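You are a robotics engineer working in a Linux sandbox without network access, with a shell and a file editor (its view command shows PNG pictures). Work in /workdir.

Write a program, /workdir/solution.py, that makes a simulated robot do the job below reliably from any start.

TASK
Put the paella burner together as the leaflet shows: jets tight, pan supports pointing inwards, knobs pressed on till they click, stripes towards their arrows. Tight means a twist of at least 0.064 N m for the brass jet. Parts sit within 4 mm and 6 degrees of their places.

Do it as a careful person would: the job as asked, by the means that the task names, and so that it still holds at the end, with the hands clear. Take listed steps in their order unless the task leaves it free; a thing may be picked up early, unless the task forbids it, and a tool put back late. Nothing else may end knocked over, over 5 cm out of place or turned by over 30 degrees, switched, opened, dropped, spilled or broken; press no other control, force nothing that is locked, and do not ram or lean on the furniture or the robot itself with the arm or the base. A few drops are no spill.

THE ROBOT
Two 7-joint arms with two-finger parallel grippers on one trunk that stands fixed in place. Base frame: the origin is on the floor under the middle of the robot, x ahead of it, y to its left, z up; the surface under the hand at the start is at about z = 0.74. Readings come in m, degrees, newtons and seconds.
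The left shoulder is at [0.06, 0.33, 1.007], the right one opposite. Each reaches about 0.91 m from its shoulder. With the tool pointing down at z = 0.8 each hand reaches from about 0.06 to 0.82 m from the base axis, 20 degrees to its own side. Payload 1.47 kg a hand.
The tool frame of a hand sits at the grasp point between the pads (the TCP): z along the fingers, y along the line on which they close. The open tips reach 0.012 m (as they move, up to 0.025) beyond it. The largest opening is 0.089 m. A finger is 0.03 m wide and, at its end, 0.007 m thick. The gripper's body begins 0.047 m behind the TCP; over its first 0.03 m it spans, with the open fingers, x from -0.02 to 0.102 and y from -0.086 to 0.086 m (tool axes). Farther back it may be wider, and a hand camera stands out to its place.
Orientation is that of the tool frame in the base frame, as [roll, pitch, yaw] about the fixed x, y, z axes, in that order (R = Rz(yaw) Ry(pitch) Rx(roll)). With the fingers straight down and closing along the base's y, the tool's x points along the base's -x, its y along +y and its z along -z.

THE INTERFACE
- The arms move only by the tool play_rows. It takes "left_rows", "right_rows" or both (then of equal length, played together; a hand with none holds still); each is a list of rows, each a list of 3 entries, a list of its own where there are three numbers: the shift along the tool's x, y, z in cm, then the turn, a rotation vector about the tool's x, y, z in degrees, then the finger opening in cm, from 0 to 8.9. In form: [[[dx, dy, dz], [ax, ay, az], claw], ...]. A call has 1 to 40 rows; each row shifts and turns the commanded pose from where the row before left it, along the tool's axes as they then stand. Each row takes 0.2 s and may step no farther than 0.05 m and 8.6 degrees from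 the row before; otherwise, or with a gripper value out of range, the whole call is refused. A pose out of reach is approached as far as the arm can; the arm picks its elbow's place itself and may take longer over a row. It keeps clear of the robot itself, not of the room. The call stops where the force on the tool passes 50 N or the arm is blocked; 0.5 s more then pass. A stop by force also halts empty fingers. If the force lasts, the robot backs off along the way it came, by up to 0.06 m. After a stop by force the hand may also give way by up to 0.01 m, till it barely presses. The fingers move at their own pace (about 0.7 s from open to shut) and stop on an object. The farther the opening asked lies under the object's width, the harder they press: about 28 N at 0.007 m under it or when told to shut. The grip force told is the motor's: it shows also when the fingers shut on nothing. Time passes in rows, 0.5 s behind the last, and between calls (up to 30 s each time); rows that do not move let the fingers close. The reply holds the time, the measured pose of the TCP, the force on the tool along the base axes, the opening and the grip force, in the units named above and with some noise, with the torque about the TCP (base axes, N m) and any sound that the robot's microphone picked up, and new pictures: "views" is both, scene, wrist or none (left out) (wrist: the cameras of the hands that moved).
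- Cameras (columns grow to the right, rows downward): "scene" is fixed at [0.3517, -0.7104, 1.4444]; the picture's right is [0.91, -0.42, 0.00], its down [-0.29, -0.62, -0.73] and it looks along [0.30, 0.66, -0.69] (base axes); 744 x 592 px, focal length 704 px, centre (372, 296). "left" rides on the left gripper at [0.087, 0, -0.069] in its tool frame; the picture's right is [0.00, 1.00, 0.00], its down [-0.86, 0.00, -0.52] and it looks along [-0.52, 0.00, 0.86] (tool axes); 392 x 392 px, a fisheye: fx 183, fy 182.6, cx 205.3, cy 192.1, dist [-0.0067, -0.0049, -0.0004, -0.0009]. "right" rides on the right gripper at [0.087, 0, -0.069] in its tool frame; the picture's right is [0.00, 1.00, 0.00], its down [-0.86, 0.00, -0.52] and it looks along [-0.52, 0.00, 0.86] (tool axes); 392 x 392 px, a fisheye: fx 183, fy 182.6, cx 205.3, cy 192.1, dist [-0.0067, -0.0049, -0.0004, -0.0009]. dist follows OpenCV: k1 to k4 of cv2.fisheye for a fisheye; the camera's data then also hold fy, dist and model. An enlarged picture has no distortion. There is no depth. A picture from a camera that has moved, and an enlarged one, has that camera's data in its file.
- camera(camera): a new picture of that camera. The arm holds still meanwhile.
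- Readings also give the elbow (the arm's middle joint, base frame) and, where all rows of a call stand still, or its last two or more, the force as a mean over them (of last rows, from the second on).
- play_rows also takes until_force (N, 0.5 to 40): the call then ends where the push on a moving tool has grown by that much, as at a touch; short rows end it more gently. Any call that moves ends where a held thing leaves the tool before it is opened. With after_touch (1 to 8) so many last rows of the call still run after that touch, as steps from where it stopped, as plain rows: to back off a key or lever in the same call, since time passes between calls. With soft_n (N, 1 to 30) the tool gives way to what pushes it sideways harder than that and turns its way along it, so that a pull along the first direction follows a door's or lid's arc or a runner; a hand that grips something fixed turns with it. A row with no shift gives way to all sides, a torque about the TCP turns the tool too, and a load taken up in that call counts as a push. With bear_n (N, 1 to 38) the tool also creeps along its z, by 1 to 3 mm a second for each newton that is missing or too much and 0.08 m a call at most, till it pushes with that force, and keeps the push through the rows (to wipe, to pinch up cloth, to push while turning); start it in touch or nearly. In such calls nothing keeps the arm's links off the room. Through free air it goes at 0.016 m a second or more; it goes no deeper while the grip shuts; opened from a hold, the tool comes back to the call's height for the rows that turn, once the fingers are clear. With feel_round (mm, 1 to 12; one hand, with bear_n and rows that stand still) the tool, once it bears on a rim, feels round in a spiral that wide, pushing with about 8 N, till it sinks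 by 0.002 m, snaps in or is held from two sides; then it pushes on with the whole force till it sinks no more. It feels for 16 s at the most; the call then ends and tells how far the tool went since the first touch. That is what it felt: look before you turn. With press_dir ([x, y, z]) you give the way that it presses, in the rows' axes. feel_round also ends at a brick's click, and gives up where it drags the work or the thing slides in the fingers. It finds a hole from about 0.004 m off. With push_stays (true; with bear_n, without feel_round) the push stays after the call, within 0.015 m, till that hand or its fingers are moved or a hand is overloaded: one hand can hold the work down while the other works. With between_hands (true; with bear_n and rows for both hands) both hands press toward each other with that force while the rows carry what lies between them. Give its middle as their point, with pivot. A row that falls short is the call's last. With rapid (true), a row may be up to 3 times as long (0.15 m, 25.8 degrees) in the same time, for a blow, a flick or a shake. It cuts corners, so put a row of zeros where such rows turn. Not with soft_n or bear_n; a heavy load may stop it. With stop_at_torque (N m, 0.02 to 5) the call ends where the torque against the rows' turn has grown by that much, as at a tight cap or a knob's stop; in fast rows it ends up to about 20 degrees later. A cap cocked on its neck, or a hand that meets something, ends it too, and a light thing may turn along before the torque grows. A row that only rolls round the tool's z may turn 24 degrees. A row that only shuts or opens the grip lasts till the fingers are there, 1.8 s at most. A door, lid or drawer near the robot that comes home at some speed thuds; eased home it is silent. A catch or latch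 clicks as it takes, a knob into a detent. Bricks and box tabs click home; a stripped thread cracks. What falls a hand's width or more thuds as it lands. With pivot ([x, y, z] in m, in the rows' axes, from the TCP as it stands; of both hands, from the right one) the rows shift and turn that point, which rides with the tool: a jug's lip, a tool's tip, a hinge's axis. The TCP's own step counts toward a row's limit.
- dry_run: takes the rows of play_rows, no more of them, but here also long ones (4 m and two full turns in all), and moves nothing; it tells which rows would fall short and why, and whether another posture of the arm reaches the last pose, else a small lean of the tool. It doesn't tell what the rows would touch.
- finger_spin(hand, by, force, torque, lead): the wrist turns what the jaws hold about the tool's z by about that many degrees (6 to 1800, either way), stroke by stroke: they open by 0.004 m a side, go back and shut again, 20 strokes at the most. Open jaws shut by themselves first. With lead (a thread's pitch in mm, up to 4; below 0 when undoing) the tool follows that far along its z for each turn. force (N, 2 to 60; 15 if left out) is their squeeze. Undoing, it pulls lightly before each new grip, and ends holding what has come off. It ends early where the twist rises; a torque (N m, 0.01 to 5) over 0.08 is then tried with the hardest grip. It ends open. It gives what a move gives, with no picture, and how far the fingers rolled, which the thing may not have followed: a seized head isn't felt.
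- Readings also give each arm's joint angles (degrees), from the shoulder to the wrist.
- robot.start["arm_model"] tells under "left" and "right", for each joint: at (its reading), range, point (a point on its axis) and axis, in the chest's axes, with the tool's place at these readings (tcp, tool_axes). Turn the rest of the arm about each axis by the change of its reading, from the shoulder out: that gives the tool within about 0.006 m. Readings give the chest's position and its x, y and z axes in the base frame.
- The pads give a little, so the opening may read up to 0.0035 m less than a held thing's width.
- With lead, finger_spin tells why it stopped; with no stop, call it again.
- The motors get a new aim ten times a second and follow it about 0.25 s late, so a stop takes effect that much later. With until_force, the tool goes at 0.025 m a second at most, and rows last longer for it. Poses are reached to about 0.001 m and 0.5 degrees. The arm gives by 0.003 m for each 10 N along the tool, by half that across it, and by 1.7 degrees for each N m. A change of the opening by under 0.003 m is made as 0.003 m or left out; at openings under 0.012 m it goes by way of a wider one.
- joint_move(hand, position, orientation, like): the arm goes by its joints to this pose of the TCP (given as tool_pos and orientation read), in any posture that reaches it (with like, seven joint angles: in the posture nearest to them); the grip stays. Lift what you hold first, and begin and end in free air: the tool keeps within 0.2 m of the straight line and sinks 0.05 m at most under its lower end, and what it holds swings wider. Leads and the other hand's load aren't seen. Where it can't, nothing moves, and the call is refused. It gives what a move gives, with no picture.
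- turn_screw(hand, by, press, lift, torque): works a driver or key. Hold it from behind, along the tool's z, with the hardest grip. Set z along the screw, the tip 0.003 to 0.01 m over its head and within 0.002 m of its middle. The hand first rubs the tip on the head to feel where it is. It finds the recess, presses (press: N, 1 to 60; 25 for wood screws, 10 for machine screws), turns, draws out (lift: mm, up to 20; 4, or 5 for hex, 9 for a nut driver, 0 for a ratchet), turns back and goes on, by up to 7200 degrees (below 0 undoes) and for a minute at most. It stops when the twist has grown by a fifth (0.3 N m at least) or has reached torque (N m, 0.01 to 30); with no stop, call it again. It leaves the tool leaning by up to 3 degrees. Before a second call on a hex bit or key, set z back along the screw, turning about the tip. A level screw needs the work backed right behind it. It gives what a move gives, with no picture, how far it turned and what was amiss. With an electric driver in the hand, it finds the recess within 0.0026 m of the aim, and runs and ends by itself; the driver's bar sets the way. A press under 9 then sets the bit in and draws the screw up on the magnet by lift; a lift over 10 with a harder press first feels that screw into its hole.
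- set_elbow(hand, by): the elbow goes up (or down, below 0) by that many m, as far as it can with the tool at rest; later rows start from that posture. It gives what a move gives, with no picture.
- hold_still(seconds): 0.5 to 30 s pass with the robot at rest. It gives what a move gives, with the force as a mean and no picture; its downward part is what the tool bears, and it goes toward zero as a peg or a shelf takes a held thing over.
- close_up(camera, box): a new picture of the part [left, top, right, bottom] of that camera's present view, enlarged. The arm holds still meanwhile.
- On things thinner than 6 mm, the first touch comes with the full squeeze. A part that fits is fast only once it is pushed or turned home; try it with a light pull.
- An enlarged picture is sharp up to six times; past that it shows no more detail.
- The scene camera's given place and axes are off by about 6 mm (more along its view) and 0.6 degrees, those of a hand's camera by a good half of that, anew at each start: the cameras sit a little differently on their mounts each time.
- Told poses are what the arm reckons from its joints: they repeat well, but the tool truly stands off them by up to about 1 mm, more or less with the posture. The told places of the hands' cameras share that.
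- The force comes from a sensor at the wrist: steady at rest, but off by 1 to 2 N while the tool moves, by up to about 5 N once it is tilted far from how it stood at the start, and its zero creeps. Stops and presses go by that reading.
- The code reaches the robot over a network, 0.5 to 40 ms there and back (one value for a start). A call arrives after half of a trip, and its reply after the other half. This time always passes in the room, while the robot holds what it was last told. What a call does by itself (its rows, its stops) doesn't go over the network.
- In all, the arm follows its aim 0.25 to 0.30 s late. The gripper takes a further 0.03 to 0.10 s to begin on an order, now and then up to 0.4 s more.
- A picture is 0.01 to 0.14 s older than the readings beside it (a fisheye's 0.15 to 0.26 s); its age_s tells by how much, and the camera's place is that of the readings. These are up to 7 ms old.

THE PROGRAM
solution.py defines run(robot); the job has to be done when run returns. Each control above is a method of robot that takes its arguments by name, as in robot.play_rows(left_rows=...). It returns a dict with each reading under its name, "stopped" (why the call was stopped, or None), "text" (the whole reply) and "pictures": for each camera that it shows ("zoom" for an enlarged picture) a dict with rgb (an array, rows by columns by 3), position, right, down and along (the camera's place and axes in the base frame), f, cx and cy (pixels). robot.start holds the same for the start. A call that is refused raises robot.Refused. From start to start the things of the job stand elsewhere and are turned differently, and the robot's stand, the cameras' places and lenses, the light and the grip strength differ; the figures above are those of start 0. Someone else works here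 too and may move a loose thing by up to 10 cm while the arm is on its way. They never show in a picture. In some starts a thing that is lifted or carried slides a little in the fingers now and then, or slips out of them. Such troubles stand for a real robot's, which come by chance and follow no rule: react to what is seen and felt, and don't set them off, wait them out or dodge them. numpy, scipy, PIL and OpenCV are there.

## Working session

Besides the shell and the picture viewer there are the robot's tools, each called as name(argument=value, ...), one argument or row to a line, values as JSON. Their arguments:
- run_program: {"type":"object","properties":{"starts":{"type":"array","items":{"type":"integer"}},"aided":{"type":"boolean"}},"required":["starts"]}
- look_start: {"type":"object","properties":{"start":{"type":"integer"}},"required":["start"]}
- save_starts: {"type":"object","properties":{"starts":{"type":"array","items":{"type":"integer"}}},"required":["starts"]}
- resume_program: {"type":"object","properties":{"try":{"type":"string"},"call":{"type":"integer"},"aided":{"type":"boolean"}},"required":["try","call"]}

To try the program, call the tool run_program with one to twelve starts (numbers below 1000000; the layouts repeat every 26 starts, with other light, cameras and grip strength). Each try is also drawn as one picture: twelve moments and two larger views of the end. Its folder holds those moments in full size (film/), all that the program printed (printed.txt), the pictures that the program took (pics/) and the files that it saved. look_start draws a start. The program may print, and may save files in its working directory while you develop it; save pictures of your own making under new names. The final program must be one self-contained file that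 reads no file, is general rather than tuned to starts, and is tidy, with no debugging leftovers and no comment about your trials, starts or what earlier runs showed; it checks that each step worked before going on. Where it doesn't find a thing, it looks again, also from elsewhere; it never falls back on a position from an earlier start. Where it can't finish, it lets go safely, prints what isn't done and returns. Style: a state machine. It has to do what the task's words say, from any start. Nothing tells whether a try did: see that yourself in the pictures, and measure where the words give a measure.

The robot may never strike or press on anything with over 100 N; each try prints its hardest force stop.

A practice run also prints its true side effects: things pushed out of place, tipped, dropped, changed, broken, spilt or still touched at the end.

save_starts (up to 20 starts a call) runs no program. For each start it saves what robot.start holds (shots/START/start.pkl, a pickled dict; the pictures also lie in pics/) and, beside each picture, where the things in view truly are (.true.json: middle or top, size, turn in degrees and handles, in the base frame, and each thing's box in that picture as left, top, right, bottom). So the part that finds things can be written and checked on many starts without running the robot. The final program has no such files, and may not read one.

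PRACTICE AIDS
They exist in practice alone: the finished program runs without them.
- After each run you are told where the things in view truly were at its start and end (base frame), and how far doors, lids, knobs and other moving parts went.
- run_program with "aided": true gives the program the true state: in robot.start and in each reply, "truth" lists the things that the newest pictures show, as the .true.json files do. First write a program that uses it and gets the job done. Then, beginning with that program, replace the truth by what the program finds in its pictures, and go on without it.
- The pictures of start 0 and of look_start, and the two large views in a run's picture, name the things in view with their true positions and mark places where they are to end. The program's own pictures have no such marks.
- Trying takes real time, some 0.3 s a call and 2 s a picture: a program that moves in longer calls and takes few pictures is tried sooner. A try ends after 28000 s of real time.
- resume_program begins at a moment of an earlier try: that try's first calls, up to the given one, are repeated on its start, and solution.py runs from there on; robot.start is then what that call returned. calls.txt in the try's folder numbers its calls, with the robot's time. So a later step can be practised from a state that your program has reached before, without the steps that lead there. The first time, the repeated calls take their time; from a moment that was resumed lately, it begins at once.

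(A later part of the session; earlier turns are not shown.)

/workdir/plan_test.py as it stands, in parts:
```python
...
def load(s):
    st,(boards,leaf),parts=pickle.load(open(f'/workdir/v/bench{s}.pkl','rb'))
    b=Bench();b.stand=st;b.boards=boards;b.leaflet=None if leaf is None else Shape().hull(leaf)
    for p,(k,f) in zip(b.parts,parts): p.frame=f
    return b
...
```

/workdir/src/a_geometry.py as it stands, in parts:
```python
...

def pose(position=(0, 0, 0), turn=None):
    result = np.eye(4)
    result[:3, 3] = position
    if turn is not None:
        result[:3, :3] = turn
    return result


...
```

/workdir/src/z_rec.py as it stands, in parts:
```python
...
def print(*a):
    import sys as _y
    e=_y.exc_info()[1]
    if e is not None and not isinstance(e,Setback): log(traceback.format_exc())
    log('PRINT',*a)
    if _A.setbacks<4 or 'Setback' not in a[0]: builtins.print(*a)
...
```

View /workdir/v/a.png

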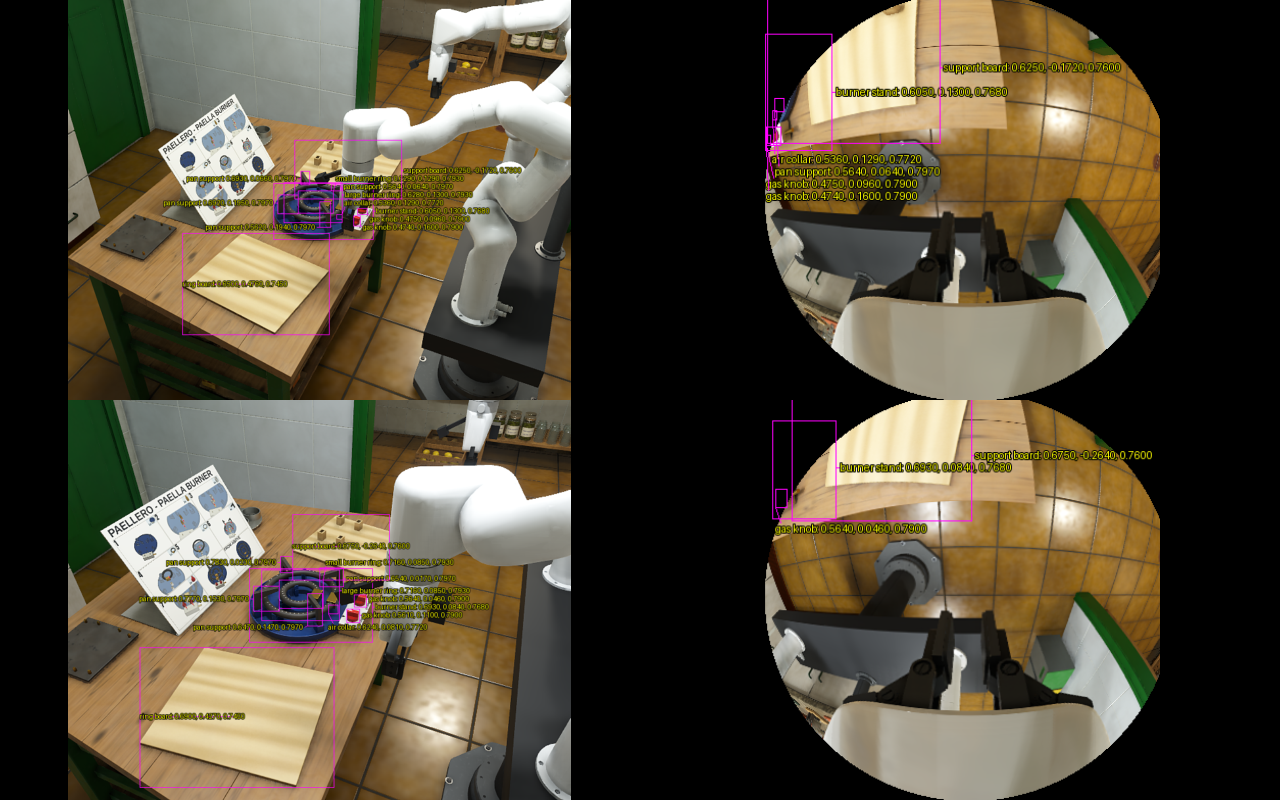

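```bash
cd /workdir && python - <<'EOF'
import cv2,glob,json,numpy as np
out=[]
for r,P in (('035_start110',(0.559,0.1295)),('036_start121',(0.6475,0.082))):
    c=[]
    for f in sorted(glob.glob(f'runs/{r}/pics/*_zoom.json')):
        d=json.load(open(f));p=np.array([*P,0.785])-d['position'];z=p@d['along']
        im=cv2.imread(f[:-4]+'png');u,v=d['f']*(p@d['right'])/z+d['cx'],d['f']*(p@d['down'])/z+d['cy'];h=d['f']*0.05/z
        if 0<z<0.26 and h*.7<u<im.shape[1]-h*.7 and h*.7<v<im.shape[0]-h*.7:
            t=cv2.resize(cv2.getRectSubPix(im,(int(2*h),)*2,(float(u),float(v))),(170,170));cv2.putText(t,f.split('/')[-1][:3],(2,14),0,.5,(0,255,0));c.append(t)
    print(r,len(c));c=(c[-9:]+[np.zeros((170,170,3),np.uint8)]*9)[:9];out.append(np.hstack(c))
cv2.imwrite('v/a.png',np.vstack(out))
EOF
```

```text
035_start110 15
036_start121 16
```

View /workdir/v/a.png

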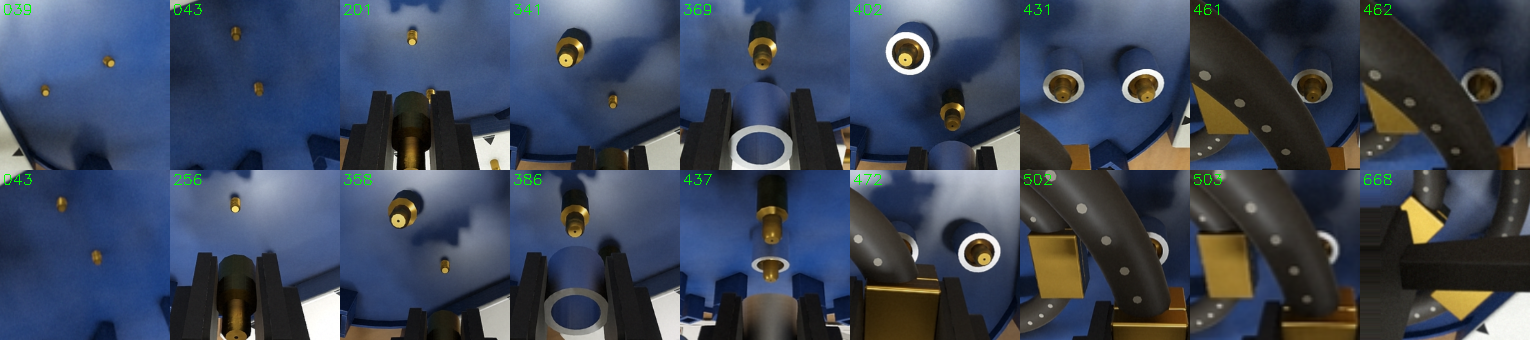

